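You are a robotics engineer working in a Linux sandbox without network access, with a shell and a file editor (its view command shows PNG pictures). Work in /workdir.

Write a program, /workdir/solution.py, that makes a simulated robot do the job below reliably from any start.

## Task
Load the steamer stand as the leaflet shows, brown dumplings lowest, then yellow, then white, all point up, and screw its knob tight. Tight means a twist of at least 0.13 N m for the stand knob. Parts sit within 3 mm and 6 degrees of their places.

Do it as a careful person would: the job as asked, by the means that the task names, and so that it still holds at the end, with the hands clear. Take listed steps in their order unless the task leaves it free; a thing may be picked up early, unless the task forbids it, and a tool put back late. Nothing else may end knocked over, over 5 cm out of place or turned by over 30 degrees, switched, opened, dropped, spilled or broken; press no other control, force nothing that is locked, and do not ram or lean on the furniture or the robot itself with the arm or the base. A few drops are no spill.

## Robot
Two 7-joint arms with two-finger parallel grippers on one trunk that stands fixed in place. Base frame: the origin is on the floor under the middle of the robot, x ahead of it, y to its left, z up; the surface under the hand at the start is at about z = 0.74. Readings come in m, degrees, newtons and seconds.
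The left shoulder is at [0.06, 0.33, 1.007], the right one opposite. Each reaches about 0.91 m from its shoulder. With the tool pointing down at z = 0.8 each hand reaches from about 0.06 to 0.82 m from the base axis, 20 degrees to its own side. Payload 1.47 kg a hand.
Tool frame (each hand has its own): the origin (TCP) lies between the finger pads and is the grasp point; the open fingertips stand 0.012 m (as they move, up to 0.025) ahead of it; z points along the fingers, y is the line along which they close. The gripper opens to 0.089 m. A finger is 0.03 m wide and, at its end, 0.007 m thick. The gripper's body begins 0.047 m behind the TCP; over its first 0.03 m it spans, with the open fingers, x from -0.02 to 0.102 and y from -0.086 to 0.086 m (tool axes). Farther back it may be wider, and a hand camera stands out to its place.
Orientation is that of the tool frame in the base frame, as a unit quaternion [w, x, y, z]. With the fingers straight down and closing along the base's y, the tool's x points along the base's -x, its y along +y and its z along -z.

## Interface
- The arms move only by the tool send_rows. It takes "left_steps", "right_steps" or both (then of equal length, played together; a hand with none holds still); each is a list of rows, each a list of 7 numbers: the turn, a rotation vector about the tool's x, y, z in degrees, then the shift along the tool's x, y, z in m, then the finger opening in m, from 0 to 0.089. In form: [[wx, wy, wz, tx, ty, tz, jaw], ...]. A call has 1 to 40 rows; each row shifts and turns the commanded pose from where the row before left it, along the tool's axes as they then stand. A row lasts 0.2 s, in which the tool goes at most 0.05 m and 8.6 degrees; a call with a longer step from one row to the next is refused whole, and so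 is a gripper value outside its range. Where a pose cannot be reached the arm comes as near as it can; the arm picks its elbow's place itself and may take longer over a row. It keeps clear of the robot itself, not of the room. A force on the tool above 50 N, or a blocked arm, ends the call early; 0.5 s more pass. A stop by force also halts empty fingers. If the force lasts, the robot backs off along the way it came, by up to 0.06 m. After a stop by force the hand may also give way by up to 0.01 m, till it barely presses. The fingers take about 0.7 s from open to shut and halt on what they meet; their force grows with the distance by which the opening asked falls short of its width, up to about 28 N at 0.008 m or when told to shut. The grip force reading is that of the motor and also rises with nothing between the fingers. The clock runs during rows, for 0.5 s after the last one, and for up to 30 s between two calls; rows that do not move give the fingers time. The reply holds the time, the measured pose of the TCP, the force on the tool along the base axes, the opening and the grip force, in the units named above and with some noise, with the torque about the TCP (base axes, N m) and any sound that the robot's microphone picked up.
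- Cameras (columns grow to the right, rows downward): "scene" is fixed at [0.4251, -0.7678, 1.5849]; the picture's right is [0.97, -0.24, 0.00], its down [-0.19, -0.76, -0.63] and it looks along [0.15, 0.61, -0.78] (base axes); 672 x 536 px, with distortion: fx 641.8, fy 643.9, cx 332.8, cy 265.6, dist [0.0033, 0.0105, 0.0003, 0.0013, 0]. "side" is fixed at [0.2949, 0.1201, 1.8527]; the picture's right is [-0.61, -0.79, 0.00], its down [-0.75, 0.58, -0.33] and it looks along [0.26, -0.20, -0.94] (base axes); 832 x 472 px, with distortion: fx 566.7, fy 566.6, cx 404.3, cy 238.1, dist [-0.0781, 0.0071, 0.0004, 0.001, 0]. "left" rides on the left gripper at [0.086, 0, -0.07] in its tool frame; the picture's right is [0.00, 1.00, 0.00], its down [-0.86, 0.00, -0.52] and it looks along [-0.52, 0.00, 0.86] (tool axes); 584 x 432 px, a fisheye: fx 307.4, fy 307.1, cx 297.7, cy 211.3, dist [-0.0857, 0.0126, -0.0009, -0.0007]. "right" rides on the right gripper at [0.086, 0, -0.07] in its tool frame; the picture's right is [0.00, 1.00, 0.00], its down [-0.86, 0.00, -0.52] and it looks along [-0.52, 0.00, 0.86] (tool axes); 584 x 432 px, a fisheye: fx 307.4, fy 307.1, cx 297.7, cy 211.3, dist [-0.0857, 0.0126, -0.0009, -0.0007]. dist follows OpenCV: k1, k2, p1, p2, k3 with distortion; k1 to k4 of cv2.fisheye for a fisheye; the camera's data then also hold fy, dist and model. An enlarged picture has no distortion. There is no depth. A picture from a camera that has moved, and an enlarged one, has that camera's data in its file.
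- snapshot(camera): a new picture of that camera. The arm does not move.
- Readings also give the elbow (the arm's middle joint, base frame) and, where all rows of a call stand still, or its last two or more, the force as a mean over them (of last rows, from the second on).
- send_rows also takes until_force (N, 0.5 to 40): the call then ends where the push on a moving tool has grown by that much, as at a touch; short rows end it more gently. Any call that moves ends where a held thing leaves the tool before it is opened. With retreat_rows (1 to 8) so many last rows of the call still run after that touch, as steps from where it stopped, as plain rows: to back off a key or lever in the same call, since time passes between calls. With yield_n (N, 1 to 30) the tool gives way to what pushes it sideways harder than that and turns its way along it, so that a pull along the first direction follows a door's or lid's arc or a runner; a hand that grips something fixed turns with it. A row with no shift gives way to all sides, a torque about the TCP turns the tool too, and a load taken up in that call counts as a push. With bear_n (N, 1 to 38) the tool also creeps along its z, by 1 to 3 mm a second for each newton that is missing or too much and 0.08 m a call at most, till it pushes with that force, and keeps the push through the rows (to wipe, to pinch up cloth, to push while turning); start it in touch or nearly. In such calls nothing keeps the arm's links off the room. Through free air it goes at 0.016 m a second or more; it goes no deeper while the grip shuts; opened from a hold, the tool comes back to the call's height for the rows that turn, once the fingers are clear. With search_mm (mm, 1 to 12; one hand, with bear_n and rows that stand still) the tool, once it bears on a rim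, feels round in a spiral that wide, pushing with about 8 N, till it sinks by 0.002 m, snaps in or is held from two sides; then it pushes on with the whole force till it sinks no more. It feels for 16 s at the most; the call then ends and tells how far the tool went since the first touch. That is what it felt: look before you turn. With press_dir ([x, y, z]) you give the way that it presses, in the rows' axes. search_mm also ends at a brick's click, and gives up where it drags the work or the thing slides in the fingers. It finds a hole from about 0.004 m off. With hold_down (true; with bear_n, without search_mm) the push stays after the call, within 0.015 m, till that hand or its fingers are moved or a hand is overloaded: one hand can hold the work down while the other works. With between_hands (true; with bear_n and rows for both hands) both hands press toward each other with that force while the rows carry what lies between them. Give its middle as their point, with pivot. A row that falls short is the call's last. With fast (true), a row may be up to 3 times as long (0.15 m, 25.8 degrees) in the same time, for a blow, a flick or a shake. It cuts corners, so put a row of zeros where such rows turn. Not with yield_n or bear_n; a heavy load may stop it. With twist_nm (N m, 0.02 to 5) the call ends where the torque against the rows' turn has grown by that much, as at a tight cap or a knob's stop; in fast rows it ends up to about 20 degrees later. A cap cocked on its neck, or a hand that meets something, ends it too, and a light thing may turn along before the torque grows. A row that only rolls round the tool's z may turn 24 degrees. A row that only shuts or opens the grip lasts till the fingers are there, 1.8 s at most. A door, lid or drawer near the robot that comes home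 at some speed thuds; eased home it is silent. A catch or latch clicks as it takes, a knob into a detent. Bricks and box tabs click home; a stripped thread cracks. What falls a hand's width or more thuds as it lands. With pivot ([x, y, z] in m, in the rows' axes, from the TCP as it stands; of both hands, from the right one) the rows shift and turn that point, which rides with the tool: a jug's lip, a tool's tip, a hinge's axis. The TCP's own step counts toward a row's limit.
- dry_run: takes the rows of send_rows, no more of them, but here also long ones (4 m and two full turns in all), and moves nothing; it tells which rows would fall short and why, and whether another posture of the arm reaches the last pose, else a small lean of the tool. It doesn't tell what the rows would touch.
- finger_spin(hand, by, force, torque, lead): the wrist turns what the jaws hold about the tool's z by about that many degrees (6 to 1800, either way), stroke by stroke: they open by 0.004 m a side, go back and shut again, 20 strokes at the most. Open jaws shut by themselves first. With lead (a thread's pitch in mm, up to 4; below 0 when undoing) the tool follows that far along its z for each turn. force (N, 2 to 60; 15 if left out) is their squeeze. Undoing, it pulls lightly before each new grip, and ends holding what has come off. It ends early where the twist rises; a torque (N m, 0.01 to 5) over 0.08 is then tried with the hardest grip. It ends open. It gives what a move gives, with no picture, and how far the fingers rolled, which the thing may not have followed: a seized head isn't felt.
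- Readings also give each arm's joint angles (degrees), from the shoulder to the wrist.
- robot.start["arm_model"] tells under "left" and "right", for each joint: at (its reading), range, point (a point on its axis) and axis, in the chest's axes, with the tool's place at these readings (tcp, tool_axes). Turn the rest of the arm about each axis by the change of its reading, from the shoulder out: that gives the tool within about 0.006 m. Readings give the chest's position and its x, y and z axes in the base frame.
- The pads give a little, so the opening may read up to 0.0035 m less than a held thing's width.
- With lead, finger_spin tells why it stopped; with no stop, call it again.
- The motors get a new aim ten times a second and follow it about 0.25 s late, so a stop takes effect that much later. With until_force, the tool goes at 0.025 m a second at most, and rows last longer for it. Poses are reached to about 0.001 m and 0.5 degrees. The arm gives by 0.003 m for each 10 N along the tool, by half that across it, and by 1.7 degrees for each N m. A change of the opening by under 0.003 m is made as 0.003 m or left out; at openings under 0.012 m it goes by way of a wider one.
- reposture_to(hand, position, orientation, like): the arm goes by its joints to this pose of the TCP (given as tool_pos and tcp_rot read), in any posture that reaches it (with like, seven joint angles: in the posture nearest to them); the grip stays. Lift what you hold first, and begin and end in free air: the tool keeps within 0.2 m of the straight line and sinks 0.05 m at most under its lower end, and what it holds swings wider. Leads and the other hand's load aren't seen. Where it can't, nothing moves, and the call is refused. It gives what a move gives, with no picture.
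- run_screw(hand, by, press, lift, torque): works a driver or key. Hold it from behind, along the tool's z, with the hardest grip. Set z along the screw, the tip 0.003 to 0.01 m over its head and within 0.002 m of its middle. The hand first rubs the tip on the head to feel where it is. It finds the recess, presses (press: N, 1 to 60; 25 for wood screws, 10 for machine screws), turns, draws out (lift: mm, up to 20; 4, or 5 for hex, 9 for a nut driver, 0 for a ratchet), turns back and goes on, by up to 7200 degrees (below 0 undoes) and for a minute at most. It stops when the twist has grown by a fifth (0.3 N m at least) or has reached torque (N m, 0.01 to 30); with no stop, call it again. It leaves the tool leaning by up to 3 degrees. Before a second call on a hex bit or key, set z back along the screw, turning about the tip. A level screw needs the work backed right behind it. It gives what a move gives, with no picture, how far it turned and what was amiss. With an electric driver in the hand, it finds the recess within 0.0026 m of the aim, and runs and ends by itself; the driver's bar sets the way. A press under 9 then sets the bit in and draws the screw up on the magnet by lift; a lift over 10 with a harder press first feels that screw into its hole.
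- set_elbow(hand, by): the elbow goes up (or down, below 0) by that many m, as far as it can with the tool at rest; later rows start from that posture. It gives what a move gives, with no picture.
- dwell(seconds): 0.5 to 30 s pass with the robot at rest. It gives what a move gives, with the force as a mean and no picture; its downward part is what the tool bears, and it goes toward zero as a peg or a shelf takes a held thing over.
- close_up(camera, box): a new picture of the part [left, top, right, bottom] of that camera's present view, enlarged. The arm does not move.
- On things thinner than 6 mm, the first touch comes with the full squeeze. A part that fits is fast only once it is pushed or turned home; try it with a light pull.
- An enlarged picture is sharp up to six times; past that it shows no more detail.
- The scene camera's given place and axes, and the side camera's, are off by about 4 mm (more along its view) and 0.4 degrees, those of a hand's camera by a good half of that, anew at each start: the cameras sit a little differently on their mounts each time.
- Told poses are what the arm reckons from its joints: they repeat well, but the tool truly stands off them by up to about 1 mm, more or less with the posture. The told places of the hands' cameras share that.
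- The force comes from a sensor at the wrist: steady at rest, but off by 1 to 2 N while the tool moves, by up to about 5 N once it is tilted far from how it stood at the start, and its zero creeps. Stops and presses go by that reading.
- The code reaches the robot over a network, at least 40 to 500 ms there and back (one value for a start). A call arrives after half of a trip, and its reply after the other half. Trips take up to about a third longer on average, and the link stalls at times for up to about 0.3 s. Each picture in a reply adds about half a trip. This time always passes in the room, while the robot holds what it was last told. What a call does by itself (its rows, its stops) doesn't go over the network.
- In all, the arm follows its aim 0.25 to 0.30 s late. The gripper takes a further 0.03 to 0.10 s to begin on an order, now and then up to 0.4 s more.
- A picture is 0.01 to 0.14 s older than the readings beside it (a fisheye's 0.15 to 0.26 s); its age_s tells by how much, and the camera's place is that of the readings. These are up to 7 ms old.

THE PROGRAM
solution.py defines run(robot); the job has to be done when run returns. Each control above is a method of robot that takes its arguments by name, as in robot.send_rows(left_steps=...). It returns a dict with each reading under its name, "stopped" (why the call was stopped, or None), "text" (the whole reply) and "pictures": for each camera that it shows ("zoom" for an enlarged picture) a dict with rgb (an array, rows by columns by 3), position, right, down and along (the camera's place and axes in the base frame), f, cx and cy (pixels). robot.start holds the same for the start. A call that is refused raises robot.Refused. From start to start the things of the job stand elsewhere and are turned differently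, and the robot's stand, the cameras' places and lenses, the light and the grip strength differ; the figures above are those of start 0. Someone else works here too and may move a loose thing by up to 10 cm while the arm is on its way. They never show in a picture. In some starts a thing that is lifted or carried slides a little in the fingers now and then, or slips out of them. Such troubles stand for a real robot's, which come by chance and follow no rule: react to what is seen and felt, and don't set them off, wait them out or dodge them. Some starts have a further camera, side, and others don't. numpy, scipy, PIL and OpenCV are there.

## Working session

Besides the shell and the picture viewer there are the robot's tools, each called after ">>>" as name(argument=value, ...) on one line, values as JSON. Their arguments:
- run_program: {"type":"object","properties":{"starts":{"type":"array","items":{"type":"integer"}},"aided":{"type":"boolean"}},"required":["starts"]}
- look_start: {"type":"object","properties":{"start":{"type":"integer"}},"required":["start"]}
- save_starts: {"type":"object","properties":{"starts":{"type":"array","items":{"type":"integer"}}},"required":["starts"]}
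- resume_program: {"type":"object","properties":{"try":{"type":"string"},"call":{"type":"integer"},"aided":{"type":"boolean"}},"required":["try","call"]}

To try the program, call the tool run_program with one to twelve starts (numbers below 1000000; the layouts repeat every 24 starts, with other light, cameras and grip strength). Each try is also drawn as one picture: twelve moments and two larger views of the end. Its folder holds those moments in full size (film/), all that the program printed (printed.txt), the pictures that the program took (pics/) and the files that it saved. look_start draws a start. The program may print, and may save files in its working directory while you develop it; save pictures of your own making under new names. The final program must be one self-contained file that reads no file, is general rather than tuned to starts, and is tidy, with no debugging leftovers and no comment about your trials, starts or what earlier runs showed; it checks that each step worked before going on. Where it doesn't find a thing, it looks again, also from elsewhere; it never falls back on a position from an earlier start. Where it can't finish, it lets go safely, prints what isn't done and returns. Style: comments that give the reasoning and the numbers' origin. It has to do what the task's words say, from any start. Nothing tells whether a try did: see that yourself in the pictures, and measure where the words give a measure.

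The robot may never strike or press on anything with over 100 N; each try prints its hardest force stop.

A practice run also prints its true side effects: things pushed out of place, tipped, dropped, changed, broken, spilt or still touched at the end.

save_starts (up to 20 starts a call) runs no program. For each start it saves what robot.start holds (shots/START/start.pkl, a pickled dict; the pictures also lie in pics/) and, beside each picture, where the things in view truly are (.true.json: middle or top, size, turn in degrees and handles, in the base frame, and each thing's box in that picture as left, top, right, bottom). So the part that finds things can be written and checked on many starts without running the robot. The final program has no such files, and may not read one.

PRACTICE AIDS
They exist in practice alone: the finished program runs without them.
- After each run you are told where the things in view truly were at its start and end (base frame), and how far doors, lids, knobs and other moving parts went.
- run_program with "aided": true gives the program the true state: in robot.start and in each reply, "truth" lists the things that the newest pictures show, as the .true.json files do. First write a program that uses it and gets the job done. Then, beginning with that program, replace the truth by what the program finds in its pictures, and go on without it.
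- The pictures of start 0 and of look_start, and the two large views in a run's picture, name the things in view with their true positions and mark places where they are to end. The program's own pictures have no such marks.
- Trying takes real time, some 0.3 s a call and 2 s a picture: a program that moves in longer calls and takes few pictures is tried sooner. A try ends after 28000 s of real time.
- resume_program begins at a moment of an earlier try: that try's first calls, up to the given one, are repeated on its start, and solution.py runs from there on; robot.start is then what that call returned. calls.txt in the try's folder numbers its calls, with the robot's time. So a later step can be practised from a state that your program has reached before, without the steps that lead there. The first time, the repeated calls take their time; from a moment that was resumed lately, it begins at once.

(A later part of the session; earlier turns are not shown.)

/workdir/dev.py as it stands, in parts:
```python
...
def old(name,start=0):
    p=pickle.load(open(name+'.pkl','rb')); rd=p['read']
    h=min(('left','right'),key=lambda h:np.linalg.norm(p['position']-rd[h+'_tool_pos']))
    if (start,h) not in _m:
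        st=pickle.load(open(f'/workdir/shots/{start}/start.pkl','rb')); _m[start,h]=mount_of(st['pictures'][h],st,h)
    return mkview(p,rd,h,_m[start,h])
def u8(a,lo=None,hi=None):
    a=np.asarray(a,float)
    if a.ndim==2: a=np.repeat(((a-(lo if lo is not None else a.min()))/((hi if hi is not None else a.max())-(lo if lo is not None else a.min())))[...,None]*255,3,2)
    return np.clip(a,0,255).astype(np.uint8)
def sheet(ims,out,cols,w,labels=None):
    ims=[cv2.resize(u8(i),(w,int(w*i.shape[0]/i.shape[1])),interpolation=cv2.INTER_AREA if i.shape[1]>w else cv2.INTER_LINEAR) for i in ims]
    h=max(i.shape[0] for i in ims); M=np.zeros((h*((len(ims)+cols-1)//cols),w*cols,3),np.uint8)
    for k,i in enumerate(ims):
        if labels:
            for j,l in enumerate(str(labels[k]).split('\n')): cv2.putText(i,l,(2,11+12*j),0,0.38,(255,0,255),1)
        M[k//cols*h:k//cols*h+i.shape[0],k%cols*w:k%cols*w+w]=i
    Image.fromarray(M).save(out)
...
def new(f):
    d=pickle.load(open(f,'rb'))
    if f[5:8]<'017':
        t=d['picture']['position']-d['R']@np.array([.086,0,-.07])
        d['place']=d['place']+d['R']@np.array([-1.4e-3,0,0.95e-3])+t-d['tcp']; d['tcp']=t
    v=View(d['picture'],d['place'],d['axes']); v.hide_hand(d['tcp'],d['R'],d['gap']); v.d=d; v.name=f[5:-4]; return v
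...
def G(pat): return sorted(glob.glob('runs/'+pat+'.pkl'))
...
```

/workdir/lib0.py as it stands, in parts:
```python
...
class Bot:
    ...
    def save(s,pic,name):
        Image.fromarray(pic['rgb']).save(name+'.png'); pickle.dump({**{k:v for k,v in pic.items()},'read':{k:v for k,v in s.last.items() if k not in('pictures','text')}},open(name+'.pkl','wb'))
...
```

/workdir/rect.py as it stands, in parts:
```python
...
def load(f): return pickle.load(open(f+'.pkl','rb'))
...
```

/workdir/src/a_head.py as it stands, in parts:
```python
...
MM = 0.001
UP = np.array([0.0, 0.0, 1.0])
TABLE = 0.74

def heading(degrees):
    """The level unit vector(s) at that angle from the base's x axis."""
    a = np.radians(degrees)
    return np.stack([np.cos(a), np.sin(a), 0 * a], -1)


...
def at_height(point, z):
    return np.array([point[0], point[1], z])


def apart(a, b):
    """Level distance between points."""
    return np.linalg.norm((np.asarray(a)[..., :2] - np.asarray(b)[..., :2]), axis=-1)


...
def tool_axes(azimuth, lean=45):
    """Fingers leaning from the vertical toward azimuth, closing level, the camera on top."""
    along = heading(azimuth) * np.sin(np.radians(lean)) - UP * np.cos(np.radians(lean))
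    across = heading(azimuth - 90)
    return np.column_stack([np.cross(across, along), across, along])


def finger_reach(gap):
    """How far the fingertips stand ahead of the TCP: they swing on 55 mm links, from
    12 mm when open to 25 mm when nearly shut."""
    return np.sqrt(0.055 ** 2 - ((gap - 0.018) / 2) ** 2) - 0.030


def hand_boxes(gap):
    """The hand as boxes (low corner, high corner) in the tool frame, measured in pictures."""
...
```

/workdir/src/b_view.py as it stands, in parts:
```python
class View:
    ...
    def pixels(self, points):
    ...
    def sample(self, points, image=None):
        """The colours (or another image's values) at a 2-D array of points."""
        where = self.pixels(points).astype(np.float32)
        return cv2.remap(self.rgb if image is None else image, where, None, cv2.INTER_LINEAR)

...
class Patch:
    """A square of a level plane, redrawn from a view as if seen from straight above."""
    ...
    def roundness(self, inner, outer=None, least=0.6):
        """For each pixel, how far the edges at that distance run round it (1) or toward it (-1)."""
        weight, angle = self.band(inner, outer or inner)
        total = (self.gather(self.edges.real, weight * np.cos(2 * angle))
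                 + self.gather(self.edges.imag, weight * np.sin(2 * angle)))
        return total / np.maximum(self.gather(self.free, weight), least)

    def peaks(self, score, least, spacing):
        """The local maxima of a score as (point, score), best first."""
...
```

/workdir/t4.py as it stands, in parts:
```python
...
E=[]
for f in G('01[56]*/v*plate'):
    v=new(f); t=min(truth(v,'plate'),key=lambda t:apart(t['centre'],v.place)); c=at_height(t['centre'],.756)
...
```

>>> run_program(starts=[35])

```text
start 35: the program ran to its end; ended at 104 s after 91 calls; force stops 0; side effects: none; picture: runs/017_start35/film.png
truly, at the start (base frame, m): steamer stand middle [0.681, 0.068, 0.819], turned -92.0 degrees; steamer plate middle [0.594, 0.327, 0.755], turned -92.0 degrees; brown dumpling middle [0.54, -0.087, 0.759], turned 89.0 degrees; brown dumpling middle [0.624, -0.159, 0.759], turned 129.0 degrees; brown dumpling middle [0.836, -0.239, 0.755], turned 177.0 degrees; spacer sleeve middle [0.516, -0.31, 0.755], turned 89.0 degrees; steamer plate middle [0.757, 0.42, 0.755], turned -27.0 degrees; yellow dumpling middle [0.625, -0.089, 0.759], turned 98.0 degrees; yellow dumpling middle [0.83, -0.172, 0.755], turned -151.0 degrees; yellow dumpling middle [0.537, -0.227, 0.759], turned 178.0 degrees; spacer sleeve middle [0.582, -0.311, 0.755], turned 89.0 degrees; steamer plate middle [0.73, 0.243, 0.755], turned -92.0 degrees; white dumpling middle [0.733, -0.259, 0.759], turned -169.0 degrees; white dumpling middle [0.539, -0.157, 0.759], turned 147.0 degrees; white dumpling middle [0.622, -0.229, 0.759], turned -173.0 degrees; spacer sleeve middle [0.648, -0.312, 0.755], turned 89.0 degrees
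truly, at the end (base frame, m): steamer stand middle [0.681, 0.068, 0.819], turned -92.0 degrees; steamer plate middle [0.594, 0.327, 0.755], turned -92.0 degrees; brown dumpling middle [0.54, -0.087, 0.759], turned 89.0 degrees; brown dumpling middle [0.624, -0.159, 0.759], turned 129.0 degrees; brown dumpling middle [0.836, -0.239, 0.755], turned 177.0 degrees; spacer sleeve middle [0.516, -0.31, 0.755], turned 89.0 degrees; steamer plate middle [0.757, 0.42, 0.755], turned -27.0 degrees; yellow dumpling middle [0.625, -0.089, 0.759], turned 98.0 degrees; yellow dumpling middle [0.83, -0.172, 0.755], turned -151.0 degrees; yellow dumpling middle [0.537, -0.227, 0.759], turned 178.0 degrees; spacer sleeve middle [0.582, -0.311, 0.755], turned 89.0 degrees; steamer plate middle [0.73, 0.243, 0.755], turned -92.0 degrees; white dumpling middle [0.733, -0.259, 0.759], turned -169.0 degrees; white dumpling middle [0.539, -0.157, 0.759], turned 147.0 degrees; white dumpling middle [0.622, -0.229, 0.759], turned -173.0 degrees; spacer sleeve middle [0.648, -0.312, 0.755], turned 89.0 degrees
d -0.6 1.0 -1.1/0.2 | -0.5 0.8 -0.7/0.2 | -0.5 0.8 -0.8/0.2 | -0.5 0.8 -0.7/0.2 | -0.5 0.8 -0.7/0.2 [-4.3, -4.3, -4.3, -4.3, -4.3]
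d -0.4 0.8 -1.6/0.2 | -0.2 0.8 -1.2/0.2 | -0.2 0.8 -1.2/0.2 | -0.3 0.8 -1.2/0.2 | -0.2 0.8 -1.2/0.2 [-4.4, -4.4, -4.4, -4.4, -4.4]
d -0.0 1.1 -0.9/0.2 | -0.2 1.3 -1.2/0.2 | -0.2 1.3 -1.1/0.2 | -0.1 1.2 -1.1/0.2 | -0.1 1.3 -1.1/0.2 [-4.4, -4.4, -4.4, -4.4, -4.4]
d -1.2 0.4 -1.3/0.2 | -1.0 0.3 -1.0/0.1 | -1.0 0.3 -1.1/0.1 | -1.0 0.3 -1.1/0.1 | -1.0 0.3 -1.1/0.1 [-6.4, -6.2, -6.2, -6.2, -6.2]
d -0.8 0.3 -1.7/0.2 | -0.7 0.1 -1.6/0.1 | -0.7 0.1 -1.7/0.1 | -0.7 0.1 -1.7/0.1 | -0.7 0.1 -1.7/0.1 [-7.3, -7.3, -7.3, -7.3, -7.3]
d -0.5 0.3 -1.8/0.1 | -0.5 0.4 -1.7/0.1 | -0.5 0.4 -1.8/0.1 | -0.6 0.4 -1.8/0.1 | -0.6 0.4 -1.8/0.1 [-7.2, -7.2, -7.2, -7.2, -7.2]
r -0.0 0.9 -1.2/0.3 | -0.3 1.1 -1.7/0.3 | -0.3 1.1 -1.6/0.3 | -0.3 1.1 -1.6/0.3 | -0.3 1.1 -1.7/0.3 [-14.1, -14.0, -14.0, -14.0, -14.0]
r -1.1 0.7 -2.9/0.3 | -1.1 0.5 -2.2/0.3 | -1.2 0.5 -2.3/0.3 | -1.2 0.5 -2.3/0.3 | -1.2 0.5 -2.3/0.3 [-14.3, -14.2, -14.2, -14.2, -14.2]
r -0.5 1.0 -2.1/0.3 | -0.6 1.0 -2.2/0.3 | -0.6 1.0 -2.2/0.3 | -0.6 1.0 -2.2/0.3 | -0.6 1.0 -2.2/0.3 [-14.2, -14.2, -14.2, -14.2, -14.2]
r -0.4 0.7 -1.8/0.1 | -0.9 0.5 -2.1/0.2 | -0.9 0.5 -2.1/0.2 | -0.9 0.5 -2.1/0.2 | -0.9 0.5 -2.1/0.2 [69.3, 69.3, 69.3, 69.3, 69.3]
r -0.6 0.7 -2.7/0.2 | -0.4 0.4 -2.5/0.2 | -0.5 0.4 -2.5/0.2 | -0.5 0.4 -2.5/0.2 | -0.4 0.4 -2.5/0.2 [70.3, 70.3, 70.3, 70.3, 70.3]
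r 0.1 0.5 -2.2/0.2 | -0.1 0.6 -2.2/0.2 | -0.1 0.6 -2.2/0.2 | -0.1 0.6 -2.2/0.2 | -0.1 0.6 -2.2/0.2 [70.2, 70.2, 70.2, 70.2, 70.2]
r -1.2 0.4 -2.4/0.2 | -1.1 0.6 -2.5/0.2 | -1.1 0.5 -2.4/0.2 | -1.1 0.5 -2.4/0.2 | -1.1 0.5 -2.5/0.2 [47.3, 47.3, 47.3, 47.3, 47.3]
r -0.9 0.9 -2.8/0.2 | -0.9 1.0 -2.7/0.2 | -0.9 1.0 -2.7/0.2 | -0.9 1.0 -2.7/0.2 | -0.9 1.0 -2.7/0.2 [47.9, 47.9, 47.9, 47.9, 47.9]
r -0.0 0.6 -2.7/0.2 | -0.1 0.7 -2.7/0.2 | -0.1 0.7 -2.7/0.2 | -0.1 0.7 -2.7/0.2 | -0.1 0.7 -2.7/0.2 [49.2, 49.2, 49.2, 49.2, 49.2]
d -1.1 0.8 -3.7/0.2 | -1.0 0.7 -3.2/0.2 | -1.0 0.7 -3.3/0.2 | -1.0 0.7 -3.3/0.2 | -1.0 0.7 -3.3/0.2 [76.8, 76.8, 76.8, 76.8, 76.8]
d -1.0 0.7 -3.4/0.1 | -1.0 0.8 -3.2/0.2 | -1.0 0.8 -3.2/0.2 | -1.0 0.8 -3.2/0.2 | -1.0 0.8 -3.2/0.2 [77.8, 77.8, 77.8, 77.8, 77.8]
d -0.7 1.2 -3.0/0.2 | -0.8 1.2 -3.0/0.2 | -0.8 1.2 -3.0/0.2 | -0.8 1.2 -3.0/0.2 | -0.8 1.2 -3.0/0.2 [77.9, 77.9, 77.9, 77.9, 77.9]
```

```bash
cd /workdir && cat > t6.py <<'E'
from dev import *
def tint(rgb):
    r,g,b=np.log(np.moveaxis(rgb,-1,0)+5); return r-g,g-b,(r+g+b)/3
ang=heading(np.arange(0,360,7.5))
def disc(v,c,a,b): return v.sample(c+np.arange(a,b,.5)[:,None,None]*MM*ang).reshape(-1,3)
rows=[];ims={}
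for f in G('01[56]*/v*'):
    v=new(f)
    if v.d['side']!='right' or 'start4/v00' in f: continue
    sv='survey' in f
    allT=[t for g in G(f[5:f.index('/v')]+'/v00[1-4]*') for t in pickle.load(open(g,'rb'))['truth']] if not sv else v.d['truth']
    for kind,z in (('d',.754),('s',.766),('k',.770)):
        p=Patch(v,at_height(v.d['point'],z),.24 if sv else .08,1400 if sv else 2500)
        if kind=='d': S=p.roundness(.0153,.0163); least=.22
        if kind=='s': S=(p.roundness(.008)+p.roundness(.0035,.004))/2; least=.3
        if kind=='k': S=p.roundness(.012); least=.25
        for c,s in p.peaks(S,least,.012):
            if v.sample(c+np.arange(0,16,.5)[:,None,None]*MM*ang,v.free).mean()<.95: continue
            T=[t for t in v.d['truth']+allT if apart(t['centre'],c)<(.006 if 'plate' not in t['name'] and 'stand' not in t['name'] else .07)]
            lab=T[0]['name'].split()[0] if T else 'none'
            ins=np.median(disc(v,c,*{'d':(2,11),'s':(5,7.5),'k':(0,11)}[kind]),0); out=np.median(disc(v,c,21,27),0)
            ring=np.percentile(disc(v,c,12.5,14),30,axis=0)
            rows.append((kind,lab,s,*tint(ins),tint(out)[2],tint(ring)[2],np.log(np.percentile(v.rgb.mean(2),60)+5),sv,v.name,c))
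            if s>.3: ims[len(rows)-1]=u8(Patch(v,c,.026,2000).rgb)
pickle.dump((rows,ims),open('/tmp/rows.pkl','wb'))
E
time python3 t6.py; cat > t7.py <<'E'
from dev import *
rows,ims=pickle.load(open('/tmp/rows.pkl','rb'))
from collections import Counter
print(Counter((r[0],r[1]) for r in rows))
for kind in 'dsk':
    K=sorted([k for k in ims if rows[k][0]==kind and rows[k][1]=='none'],key=lambda k:-rows[k][2])[:80]
    sheet([ims[k] for k in K],f'/tmp/{kind}.png',20,96,['%.2f\n%.2f\n%.2f\n%.1f'%rows[k][2:6] for k in K])
Image.fromarray(np.vstack([np.array(Image.open(f'/tmp/{k}.png')) for k in 'dsk'])).save('m1.png')
for kind,lab in (('d','brown'),('d','white'),('d','yellow'),('s','spacer')):
  for sv in(True,False):
    R=np.array([r[2:9] for r in rows if r[:2]==(kind,lab) and r[9]==sv]); print(lab,sv,len(R),'\n',np.percentile(R,[0,5,50,95,100],axis=0).round(2))
E
python3 t7.py
```

```text
Counter({('k', 'none'): 2069, ('d', 'none'): 1860, ('s', 'none'): 661, ('d', 'steamer'): 116, ('k', 'steamer'): 107, ('d', 'brown'): 79, ('d', 'white'): 78, ('d', 'yellow'): 72, ('s', 'spacer'): 72, ('k', 'spacer'): 46, ('d', 'spacer'): 37, ('s', 'steamer'): 20, ('k', 'yellow'): 14, ('k', 'white'): 12, ('k', 'brown'): 9, ('s', 'white'): 3, ('s', 'yellow'): 3, ('s', 'brown'): 2})
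brown True 59 
 [[0.35 0.21 0.15 3.78 3.42 3.1  4.5 ]
 [0.45 0.25 0.17 3.85 3.65 3.58 4.51]
 [0.67 0.35 0.25 4.35 4.51 4.04 4.78]
 [0.79 0.45 0.37 4.71 5.08 4.43 4.93]
 [0.81 0.46 0.4  4.82 5.17 4.61 5.16]]
brown False 20 
 [[0.24 0.17 0.18 3.43 3.43 3.11 4.13]
 [0.26 0.2  0.19 3.47 3.51 3.28 4.13]
 [0.65 0.28 0.29 3.72 3.69 3.54 4.48]
 [0.75 0.38 0.37 3.87 4.05 3.82 4.58]
 [0.76 0.39 0.39 3.93 4.14 3.95 4.62]]
white True 67 
 [[ 0.64 -0.09  0.    4.75  3.65  4.56  4.5 ]
 [ 0.69 -0.04  0.    5.02  3.94  4.65  4.51]
 [ 0.83  0.    0.07  5.38  4.54  5.15  4.78]
 [ 0.9   0.04  0.14  5.56  5.12  5.43  4.94]
 [ 0.92  0.09  0.2   5.56  5.25  5.5   5.11]]
white False 11 
 [[ 0.78 -0.07  0.04  4.47  3.44  4.29  4.24]
 [ 0.78 -0.06  0.04  4.49  3.49  4.33  4.29]
 [ 0.9  -0.01  0.11  4.68  3.73  4.47  4.6 ]
 [ 0.92  0.08  0.2   4.91  4.19  4.88  4.75]
 [ 0.92  0.09  0.21  4.93  4.23  4.91  4.81]]
yellow True 59 
 [[0.6  0.01 0.75 4.41 3.53 4.02 4.5 ]
 [0.65 0.1  0.82 4.55 4.12 4.3  4.51]
 [0.8  0.15 0.93 4.92 4.5  4.66 4.77]
 [0.87 0.23 1.03 5.18 5.04 4.88 4.93]
 [0.89 0.25 1.07 5.3  5.35 4.98 5.11]]
yellow False 13 
 [[0.59 0.1  0.82 3.99 3.5  3.76 4.36]
 [0.6  0.12 0.83 4.1  3.56 3.91 4.36]
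 [0.78 0.16 0.94 4.37 3.83 4.14 4.5 ]
 [0.89 0.25 1.03 4.76 4.22 4.54 4.74]
 [0.89 0.27 1.04 4.93 4.37 4.72 4.81]]
spacer True 54 
 [[ 0.36 -0.19 -0.31  4.32  3.97  3.8   4.51]
 [ 0.46 -0.1  -0.07  4.7   4.49  4.4   4.56]
 [ 0.84 -0.    0.    5.33  4.83  4.74  4.78]
 [ 0.98  0.05  0.1   5.56  5.13  5.11  4.96]
 [ 0.98  0.07  0.11  5.56  5.31  5.3   5.  ]]
spacer False 18 
 [[ 0.66 -0.11 -0.02  4.34  3.45  3.31  4.19]
 [ 0.67 -0.09 -0.01  4.47  3.58  3.46  4.19]
 [ 0.89 -0.03  0.02  4.74  4.07  3.89  4.38]
 [ 0.93  0.04  0.12  5.19  4.79  4.76  4.56]
 [ 0.94  0.07  0.13  5.19  4.88  4.85  4.56]]
real	1m29.106s
user	1m27.547s
sys	0m1.495s
```

View /workdir/m1.png

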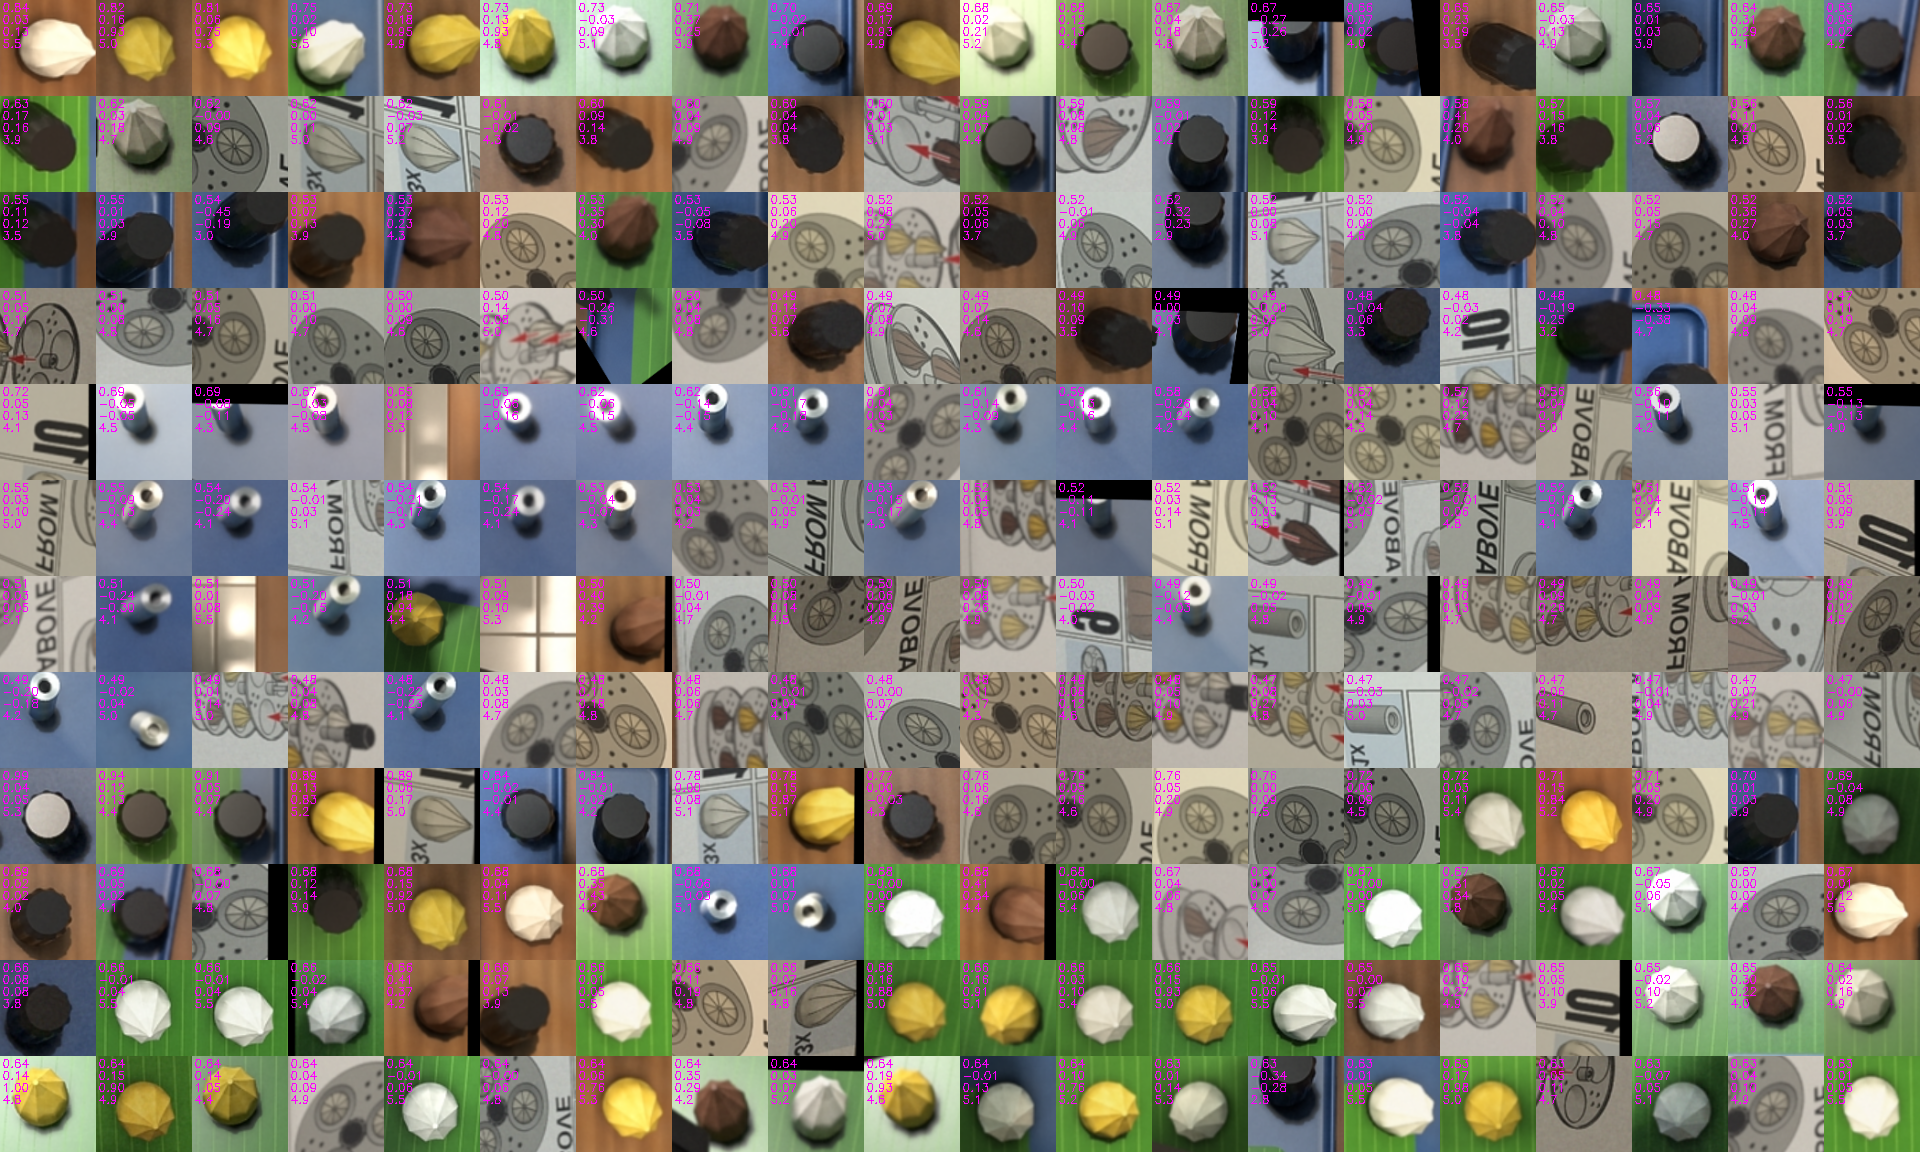

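```bash
cd /workdir && ls runs/016_start33/pics | head -5; cat > t7.py <<'E'
from dev import *
def tint(rgb):
    r,g,b=np.log(np.moveaxis(rgb,-1,0)+5); return np.array([r-g,g-b,(r+g+b)/3])
rows,ims=pickle.load(open('/tmp/rows.pkl','rb'))
I=[]
for s in (0,3,5,6,26,32,33,35,37,38):
    W=np.array([r[3:6] for r in rows if r[:2]==('d','white') and r[10].startswith(f'016_start{s}/') and r[5]<5.4]).mean(0)
    B=np.array([r[3:6] for r in rows if r[:2]==('d','brown') and r[10].startswith(f'016_start{s}/')])
    f=sorted(glob.glob(f'runs/016_start{s}/pics/*right.png')+glob.glob(f'shots/{s}/pics/*right.png'))
    F=[]
    for g in G(f'016_start{s}/v01[4-8]*'):
        v=new(g); m=ndimage.binary_erosion(v.free==0,iterations=25); F.append(tint(np.median(v.rgb[m],0)))
    body=None
    if f: im=np.array(Image.open(f[0]))[...,:3].astype(float); I.append(im); body=tint(np.median(im[-40:,200:400].reshape(-1,3),0))
    print(s,'white',W.round(2),'brown',B.min(0).round(2),B.max(0).round(2),'finger',np.mean(F,0).round(2),np.std(F,0).round(2),'body',body)
sheet(I,'m1.png',5,380)
E
python3 t7.py
```

```text
000_left.json
000_left.png
000_right.json
000_right.png
000_scene.json
0 white [0.02 0.11 5.06] brown [0.32 0.29 3.43] [0.44 0.38 4.3 ] finger [-0.    0.21  3.16] [0.13 0.13 0.05] body [0.0303 0.0554 4.8592]
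3 white [-0.04  0.05  5.09] brown [0.21 0.15 3.71] [0.36 0.23 4.67] finger [-0.08  0.06  3.52] [0.09 0.09 0.07] body [-0.0421 -0.0254  5.2623]
5 white [-0.    0.08  5.16] brown [0.2  0.19 3.58] [0.35 0.28 4.47] finger [-0.03  0.09  3.33] [0.1  0.1  0.05] body [-0.0602  0.0221  4.8925]
6 white [0.09 0.19 5.1 ] brown [0.32 0.31 3.76] [0.46 0.4  4.82] finger [0.09 0.24 3.56] [0.11 0.08 0.07] body [0.0588 0.1087 5.0893]
26 white [-0.02  0.07  5.17] brown [0.21 0.19 3.54] [0.35 0.29 4.58] finger [-0.1   0.14  3.47] [0.13 0.09 0.07] body [-0.0718  0.02    4.5845]
32 white [0.02 0.13 5.03] brown [0.27 0.27 3.47] [0.4  0.33 4.26] finger [0.   0.18 3.23] [0.11 0.11 0.09] body [0.0092 0.0572 4.6662]
33 white [-0.    0.08  5.21] brown [0.24 0.18 3.79] [0.35 0.27 4.7 ] finger [-0.1   0.09  3.55] [0.05 0.09 0.07] body [-0.029  0.     4.932]
35 white [0.01 0.16 5.14] brown [0.24 0.32 3.75] [0.42 0.4  4.73] finger [0.03 0.19 3.52] [0.09 0.06 0.06] body [0.1178 0.1415 4.9619]
37 white [-0.05  0.05  5.17] brown [0.17 0.16 3.73] [0.32 0.25 4.77] finger [-0.09  0.08  3.54] [0.11 0.09 0.1 ] body [-0.071  -0.0136  4.9645]
38 white [0.01 0.07 5.18] brown [0.28 0.23 3.87] [0.39 0.25 4.47] finger [-0.08  0.1   3.5 ] [0.08 0.09 0.05] body [0.1474 0.013  4.8027]
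```

View /workdir/m1.png

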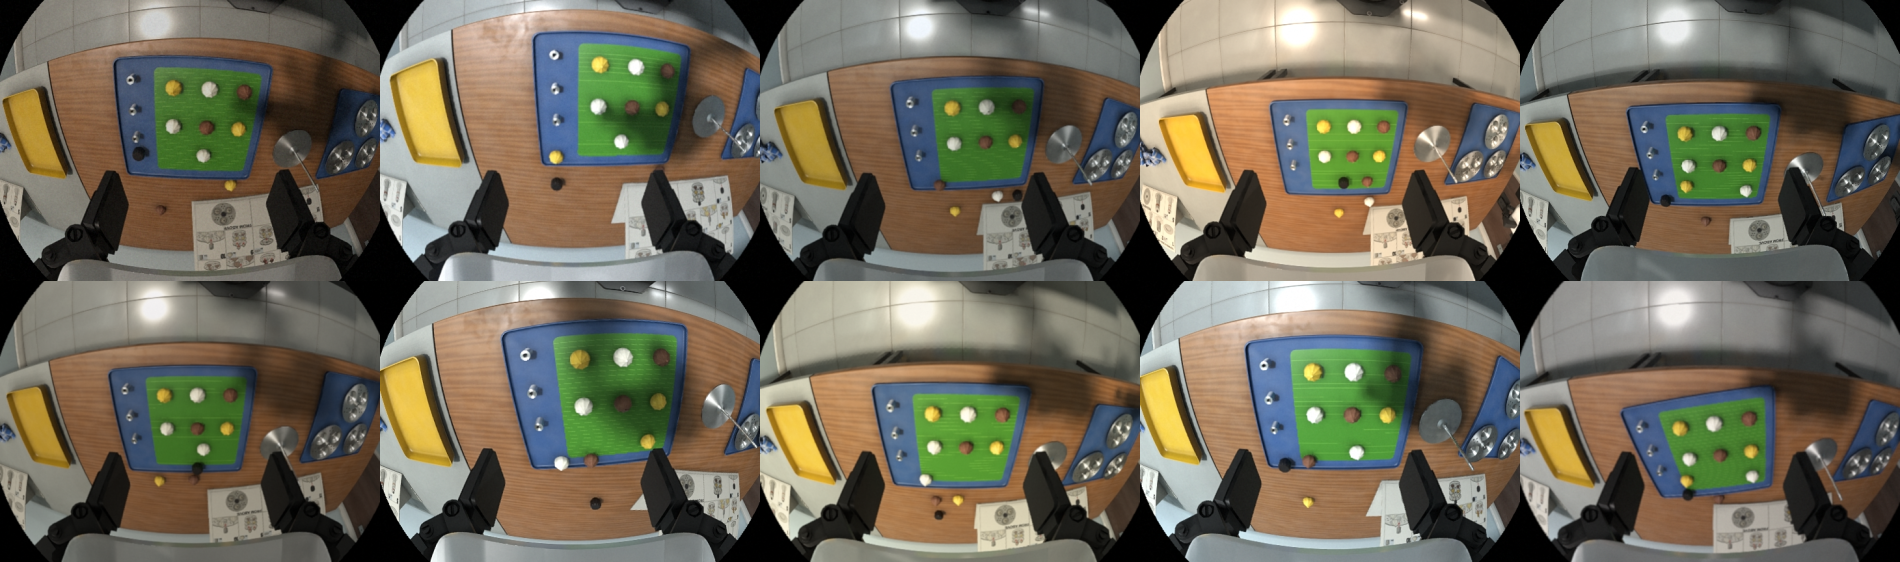

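```bash
cd /workdir && python3 - <<'E'
s=open('src/b_view.py').read()
s+='''
    def best(self, score, within):
        """The highest peak of a score near the patch's middle, as (point, score)."""
        return self.peaks(np.where(apart(self.points, self.middle) < within, score + 2, 0), 0, within)[0][0], 0
'''
E
cat >> src/c_find.py <<'E'


def tint(rgb):
    """Logarithms of red over green and of green over blue, which shade hardly changes."""
    red, green, blue = np.log(np.moveaxis(rgb, -1, 0) + 5)
    return red - green, green - blue


def ring_of(middle, inner, outer):
    return middle + np.linspace(inner, outer, 12)[:, None, None] * heading(np.arange(0, 360, 7.5))


def kind_of(view, middle):
    """What a round thing of a dumpling's size is, going by its colour, or None.

    Over many lights: white has both tints within 0.2 of 0, yellow has 0.75 and more green
    over blue, brown 0.17 and more red over green; the tray and the mat have less red.
    """
    body = view.sample(ring_of(middle, 2 * MM, 13 * MM)).reshape(-1, 3)
    red, yellow = tint(np.median(body, 0))
    dark = np.percentile(body.mean(1), 20) < 0.6 * np.percentile(view.rgb.mean(2), 60)
    if yellow > 0.62 and red > -0.05:
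        return "yellow"
    if red > 0.16:
        return "brown"
    if dark:
        return "knob" if red > -0.3 and yellow < 0.3 else None
    return "white" if red > -0.14 and -0.08 < yellow < 0.3 else None


def find_parts(view, middle, half):
    """The small parts that may stand in a view, as (kind, place, score), best first."""
    found = []
    patch = Patch(view, at_height(middle, TABLE + 0.013), half, 1400)
    for place, score in patch.peaks(patch.roundness(15.3 * MM, 16.3 * MM, 0.8), 0.3, 0.012):
        found.append((kind_of(view, place), place, score))
    patch = Patch(view, at_height(middle, TABLE + 0.026), half, 1400)
    rings = np.minimum(patch.roundness(8 * MM, least=0.8), patch.roundness(3.5 * MM, 4 * MM, 0.8))
    for place, score in patch.peaks(rings, 0.3, 0.012):
        red, yellow = tint(np.median(view.sample(ring_of(place, 5 * MM, 7 * MM)).reshape(-1, 3), 0))
        if abs(red) < 0.15 and abs(yellow) < 0.2:
            found.append(("sleeve", place, score))
    return sorted((part for part in found if part[0]), key=lambda part: -part[2])


def chart(views, z, test):
    """The points of a level grid over the table that pass a colour test in nearly all views
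    of them, as one array for each large connected region. What stands higher drops out,
    since each view throws it onto another place."""
    grid = np.stack(np.meshgrid(np.arange(0.35, 1.1, 0.002), np.arange(-0.7, 0.7, 0.002), z), -1)[:, :, 0]
    seen = [view.sample(grid, view.free) > 0 for view in views]
    votes = [free & test(view.sample(grid, cv2.blur(view.rgb, (3, 3)))) for view, free in zip(views, seen)]
    regions, count = ndimage.label(ndimage.binary_opening(sum(votes) > 0.7 * sum(seen), iterations=2))
    return [grid[regions == k + 1] for k in range(count) if np.sum(regions == k + 1) > 2000]


def find_trays(views):
    """The corners of each tray's rim."""
    def blue_or_green(rgb):
        red, yellow = tint(rgb)
        return (red + yellow < -0.18) | (red < -0.18)
    return [cv2.boxPoints(cv2.minAreaRect(np.float32(region[:, :2])))
            for region in chart(views, RIM, blue_or_green)]
E
sed -i 's/^TABLE = 0.74/TABLE = 0.74\nRIM = 0.752\nOPEN = 0.089/' src/a_head.py
cat > t7.py <<'E'
from dev import *
ims=[]
for s in (0,3,5,6,26,32,33,35,37,38):
    V=[new(f) for f in G(f'016_start{s}/v00[1-8]*')]
    grid = np.stack(np.meshgrid(np.arange(0.35, 1.1, 0.002), np.arange(-0.7, 0.7, 0.002), RIM), -1)[:, :, 0]
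    W=[v.sample(grid,v.free)*np.exp(-apart(grid,v.place)/.02) for v in V]
    im=u8(sum(v.sample(grid)*w[...,None] for v,w in zip(V,W))/(sum(W)[...,None]+1e-30))
    px=lambda P:np.int32((P[...,:2]-(.35,-.7))/.002+.5)
    T=find_trays(V); print(s,[np.round(sorted(np.linalg.norm(np.diff(t,axis=0),axis=1)[:2]),3) for t in T])
    for t in T: cv2.polylines(im,[px(t)],True,(255,0,0))
    def paper(rgb):
        r,y=tint(rgb); return (abs(r)<.17)&(abs(y-.08)<.2)
    for k,R in enumerate(chart(V,TABLE,paper)):
        q=px(R); im[q[:,1],q[:,0],k%3]=255
    ims.append(im[::-1])
sheet(ims,'m1.png',5,375)
E
python3 t7.py
```

```text
0 [array([0.299, 0.319], dtype=float32), array([0.236, 0.298], dtype=float32), array([0.125, 0.184], dtype=float32)]
3 [array([0.296, 0.318], dtype=float32), array([0.298, 0.322], dtype=float32)]
5 [array([0.3  , 0.319], dtype=float32), array([0.299, 0.319], dtype=float32)]
6 [array([0.296, 0.318], dtype=float32), array([0.296, 0.316], dtype=float32)]
26 [array([0.3 , 0.32], dtype=float32), array([0.297, 0.319], dtype=float32)]
32 [array([0.298, 0.318], dtype=float32), array([0.298, 0.318], dtype=float32)]
33 [array([0.3  , 0.321], dtype=float32), array([0.297, 0.323], dtype=float32)]
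35 [array([0.298, 0.319], dtype=float32), array([0.298, 0.32 ], dtype=float32)]
37 [array([0.298, 0.32 ], dtype=float32), array([0.3  , 0.322], dtype=float32)]
38 [array([0.299, 0.318], dtype=float32), array([0.299, 0.321], dtype=float32)]
```

View /workdir/m1.png

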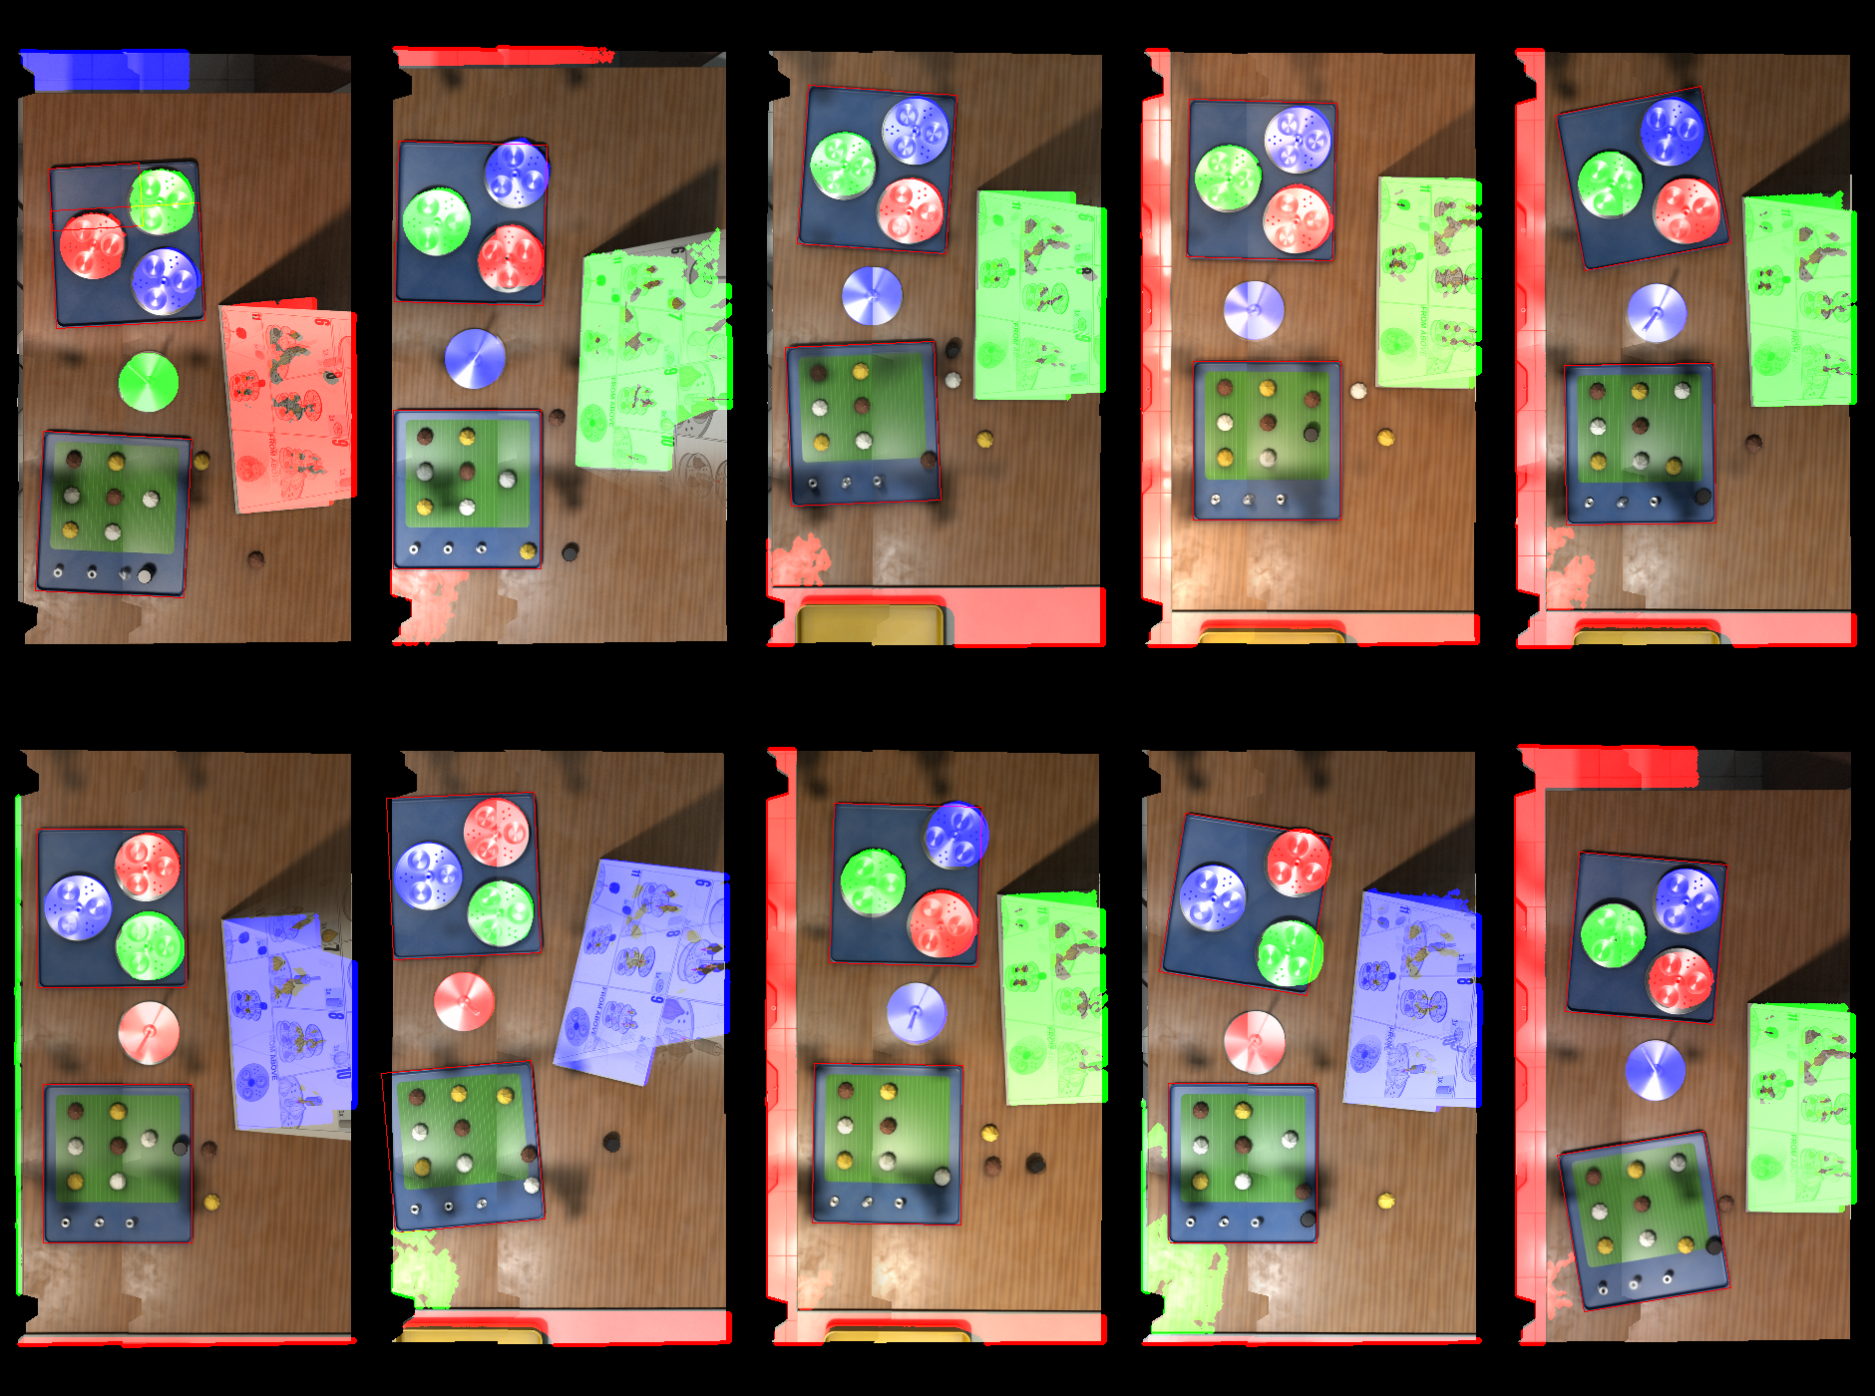

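```bash
cd /workdir && cat > t7.py <<'E'
from dev import *
st=pickle.load(open('shots/0/start.pkl','rb')); print(st['arm_model']['right']['range'], st['arm_model']['right']['point']); print([k for k in st]); print(st['text'][:1500] if 'text' in st else '')
def cloud(gap):
    P=[]
    for lo,hi in hand_boxes(gap):
        g=np.stack(np.meshgrid(*[np.linspace(a,b,int((b-a)/.002)+2) for a,b in zip(lo,hi)]),-1).reshape(-1,3)
        P.append(g[((g==lo)|(g==hi)).any(1)])
    return P
for lean in (45,55):
 for gap in (.029,.036):
  for lv in (0,2):
    C=cloud(gap); R=tool_axes(0,lean); tcp=np.array([-.002,0,.767+.044*lv])-R@[-.015,0,finger_reach(.029)]
    out=[]
    for al in range(0,100,10):
        rod=.0375*heading(al); d=[]
        for P in C:
            W=tcp+P@R.T; dx=apart(W,rod)-.003; dz=W[:,2]-.899
            d.append((np.hypot(np.maximum(dx,0),np.maximum(dz,0))+np.minimum(np.maximum(dx,dz),0)).min())
        out.append('%d:%.1f(%d)'%(al,min(d)*1e3,np.argmin(d)))
    print(lean,gap,lv,*out)
E
python3 t7.py; grep -h "would fall short" -r runs/*/printed.txt | head -3 | cut -c1-600
```

```text
[[-175.0, 175.0], [-116.0, 118.0], [-175.0, 175.0], [-3.0, 181.0], [-175.0, 175.0], [-95.0, 178.0], [-175.0, 175.0]] [[0.06, -0.33, 0.0], [0.06, -0.33, 0.0], [0.0113, -0.1692, 0.2401], [0.0601, -0.1793, 0.2567], [0.3908, -0.291, 0.2948], [0.3908, -0.291, 0.2948], [0.4598, -0.3229, 0.1978]]
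['stopped', 'text', 'time_s', 'left_tool_pos', 'left_tcp_rot', 'left_wrist_force', 'left_wrist_torque', 'left_finger_gap', 'left_finger_force', 'left_joint angles', 'left_elbow', 'right_tool_pos', 'right_tcp_rot', 'right_wrist_force', 'right_wrist_torque', 'right_finger_gap', 'right_finger_force', 'right_joint angles', 'right_elbow', 'chest position', 'chest axes', 'pictures', 'arm_model']
time_s: 0.0
left_tool_pos: [0.3909, 0.0255, 1.0888]
left_tcp_rot: [0.0, 0.0, 1.0, 0.0]
left_wrist_force: [0.0, 0.0, 0.0]
left_wrist_torque: [0.0, 0.0, 0.0]
left_finger_gap: 0.0889
left_finger_force: 0.1
left_joint angles: [34.0, -5.6, 8.1, 103.0, 0.8, 82.5, -138.0]
left_elbow: [0.0749, 0.3108, 1.304]
right_tool_pos: [0.4599, -0.3229, 1.055]
right_tcp_rot: [0.0, -0.001, 1.0, -0.001]
right_wrist_force: [0.0, 0.0, 0.0]
right_wrist_torque: [0.0, 0.0, 0.0]
right_finger_gap: 0.0889
right_finger_force: 0.1
right_joint angles: [-73.1, -35.0, 56.5, 116.8, 28.6, 85.0, 155.1]
right_elbow: [0.06, -0.1789, 1.2639]
chest position: [0.0, -0.0, 1.007]
chest axes: [[1.0, 0.0, 0.0], [0.0, 1.0, 0.0], [0.0, 0.0, 1.0]]
45 0.029 0 0:20.3(3) 10:16.4(4) 20:13.1(4) 30:10.3(4) 40:6.6(4) 50:4.9(4) 60:4.7(6) 70:3.8(6) 80:5.4(6) 90:2.5(8)
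45 0.029 2 0:20.3(3) 10:16.4(4) 20:13.1(4) 30:10.3(4) 40:6.6(4) 50:4.9(4) 60:4.7(6) 70:3.8(6) 80:5.4(6) 90:6.0(6)
45 0.036 0 0:22.9(3) 10:18.4(4) 20:14.2(4) 30:10.6(4) 40:6.8(4) 50:2.9(4) 60:3.5(4) 70:0.4(6) 80:1.9(6) 90:2.5(6)
45 0.036 2 0:22.9(3) 10:18.4(4) 20:14.2(4) 30:10.6(4) 40:6.8(4) 50:2.9(4) 60:3.5(4) 70:0.4(6) 80:1.9(6) 90:2.5(6)
55 0.029 0 0:23.6(3) 10:20.1(4) 20:17.1(4) 30:14.3(4) 40:10.6(4) 50:7.9(4) 60:7.6(4) 70:5.9(6) 80:5.4(6) 90:6.0(6)
55 0.029 2 0:23.6(3) 10:20.1(4) 20:17.1(4) 30:14.3(4) 40:10.6(4) 50:7.9(4) 60:7.6(4) 70:5.9(6) 80:5.4(6) 90:6.0(6)
55 0.036 0 0:26.0(3) 10:21.9(4) 20:18.1(4) 30:14.7(4) 40:10.9(4) 50:6.7(4) 60:4.6(4) 70:4.0(6) 80:1.9(6) 90:2.5(6)
55 0.036 2 0:26.0(3) 10:21.9(4) 20:18.1(4) 30:14.7(4) 40:10.9(4) 50:6.7(4) 60:4.6(4) 70:4.0(6) 80:1.9(6) 90:2.5(6)
{'stopped': None, 'text': 'right hand would fall short: row 2 (row 2: the arm is stretched; short by 0.158 m and 0.0 degrees; no clear posture reaches the last pose from here)', 'right hand would fall short': 'row 2 (row 2: the arm is stretched; short by 0.158 m and 0.0 degrees; no clear posture reaches the last pose from here)', 'truth': [{'name': 'steamer stand', 'centre': [0.61, 0.127, 0.819], 'size': [0.12, 0.12, 0.159], 'yaw': -74.0, 'tilt': 0, 'foot_top_z': [0.74, 0.899]}, {'name': 'steamer plate', 'centre': [0.536, 0.417, 0.755], 'size': [0.131, 0.129, 0.022], 'yaw': -91.0, 'tilt': 0, '
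```

```bash
cd /workdir && cat > t8.py <<'E'
from dev import *
ims=[]
for n in 'd00_h d00_z d01_z d20_z'.split():
    v=old('runs/007_start0/'+n); im=u8(255*(v.rgb/255)**.6).copy(); gap=v.read['right_finger_gap']
    corners=np.array(list(np.ndindex(2,2,2)))
    for lo,hi in hand_boxes(gap)[3:]:
        p=v.pixels(v.t+(lo+corners*(hi-lo))@v.R.T)
        for i in range(8):
            for j in range(i):
                if abs(corners[i]-corners[j]).sum()==1: cv2.line(im,tuple(np.int32(p[i])),tuple(np.int32(p[j])),(0,255,255),1)
    ims.append(im)
sheet(ims,'m1.png',2,760)
E
python3 t8.py
```

```text
(no output)
```

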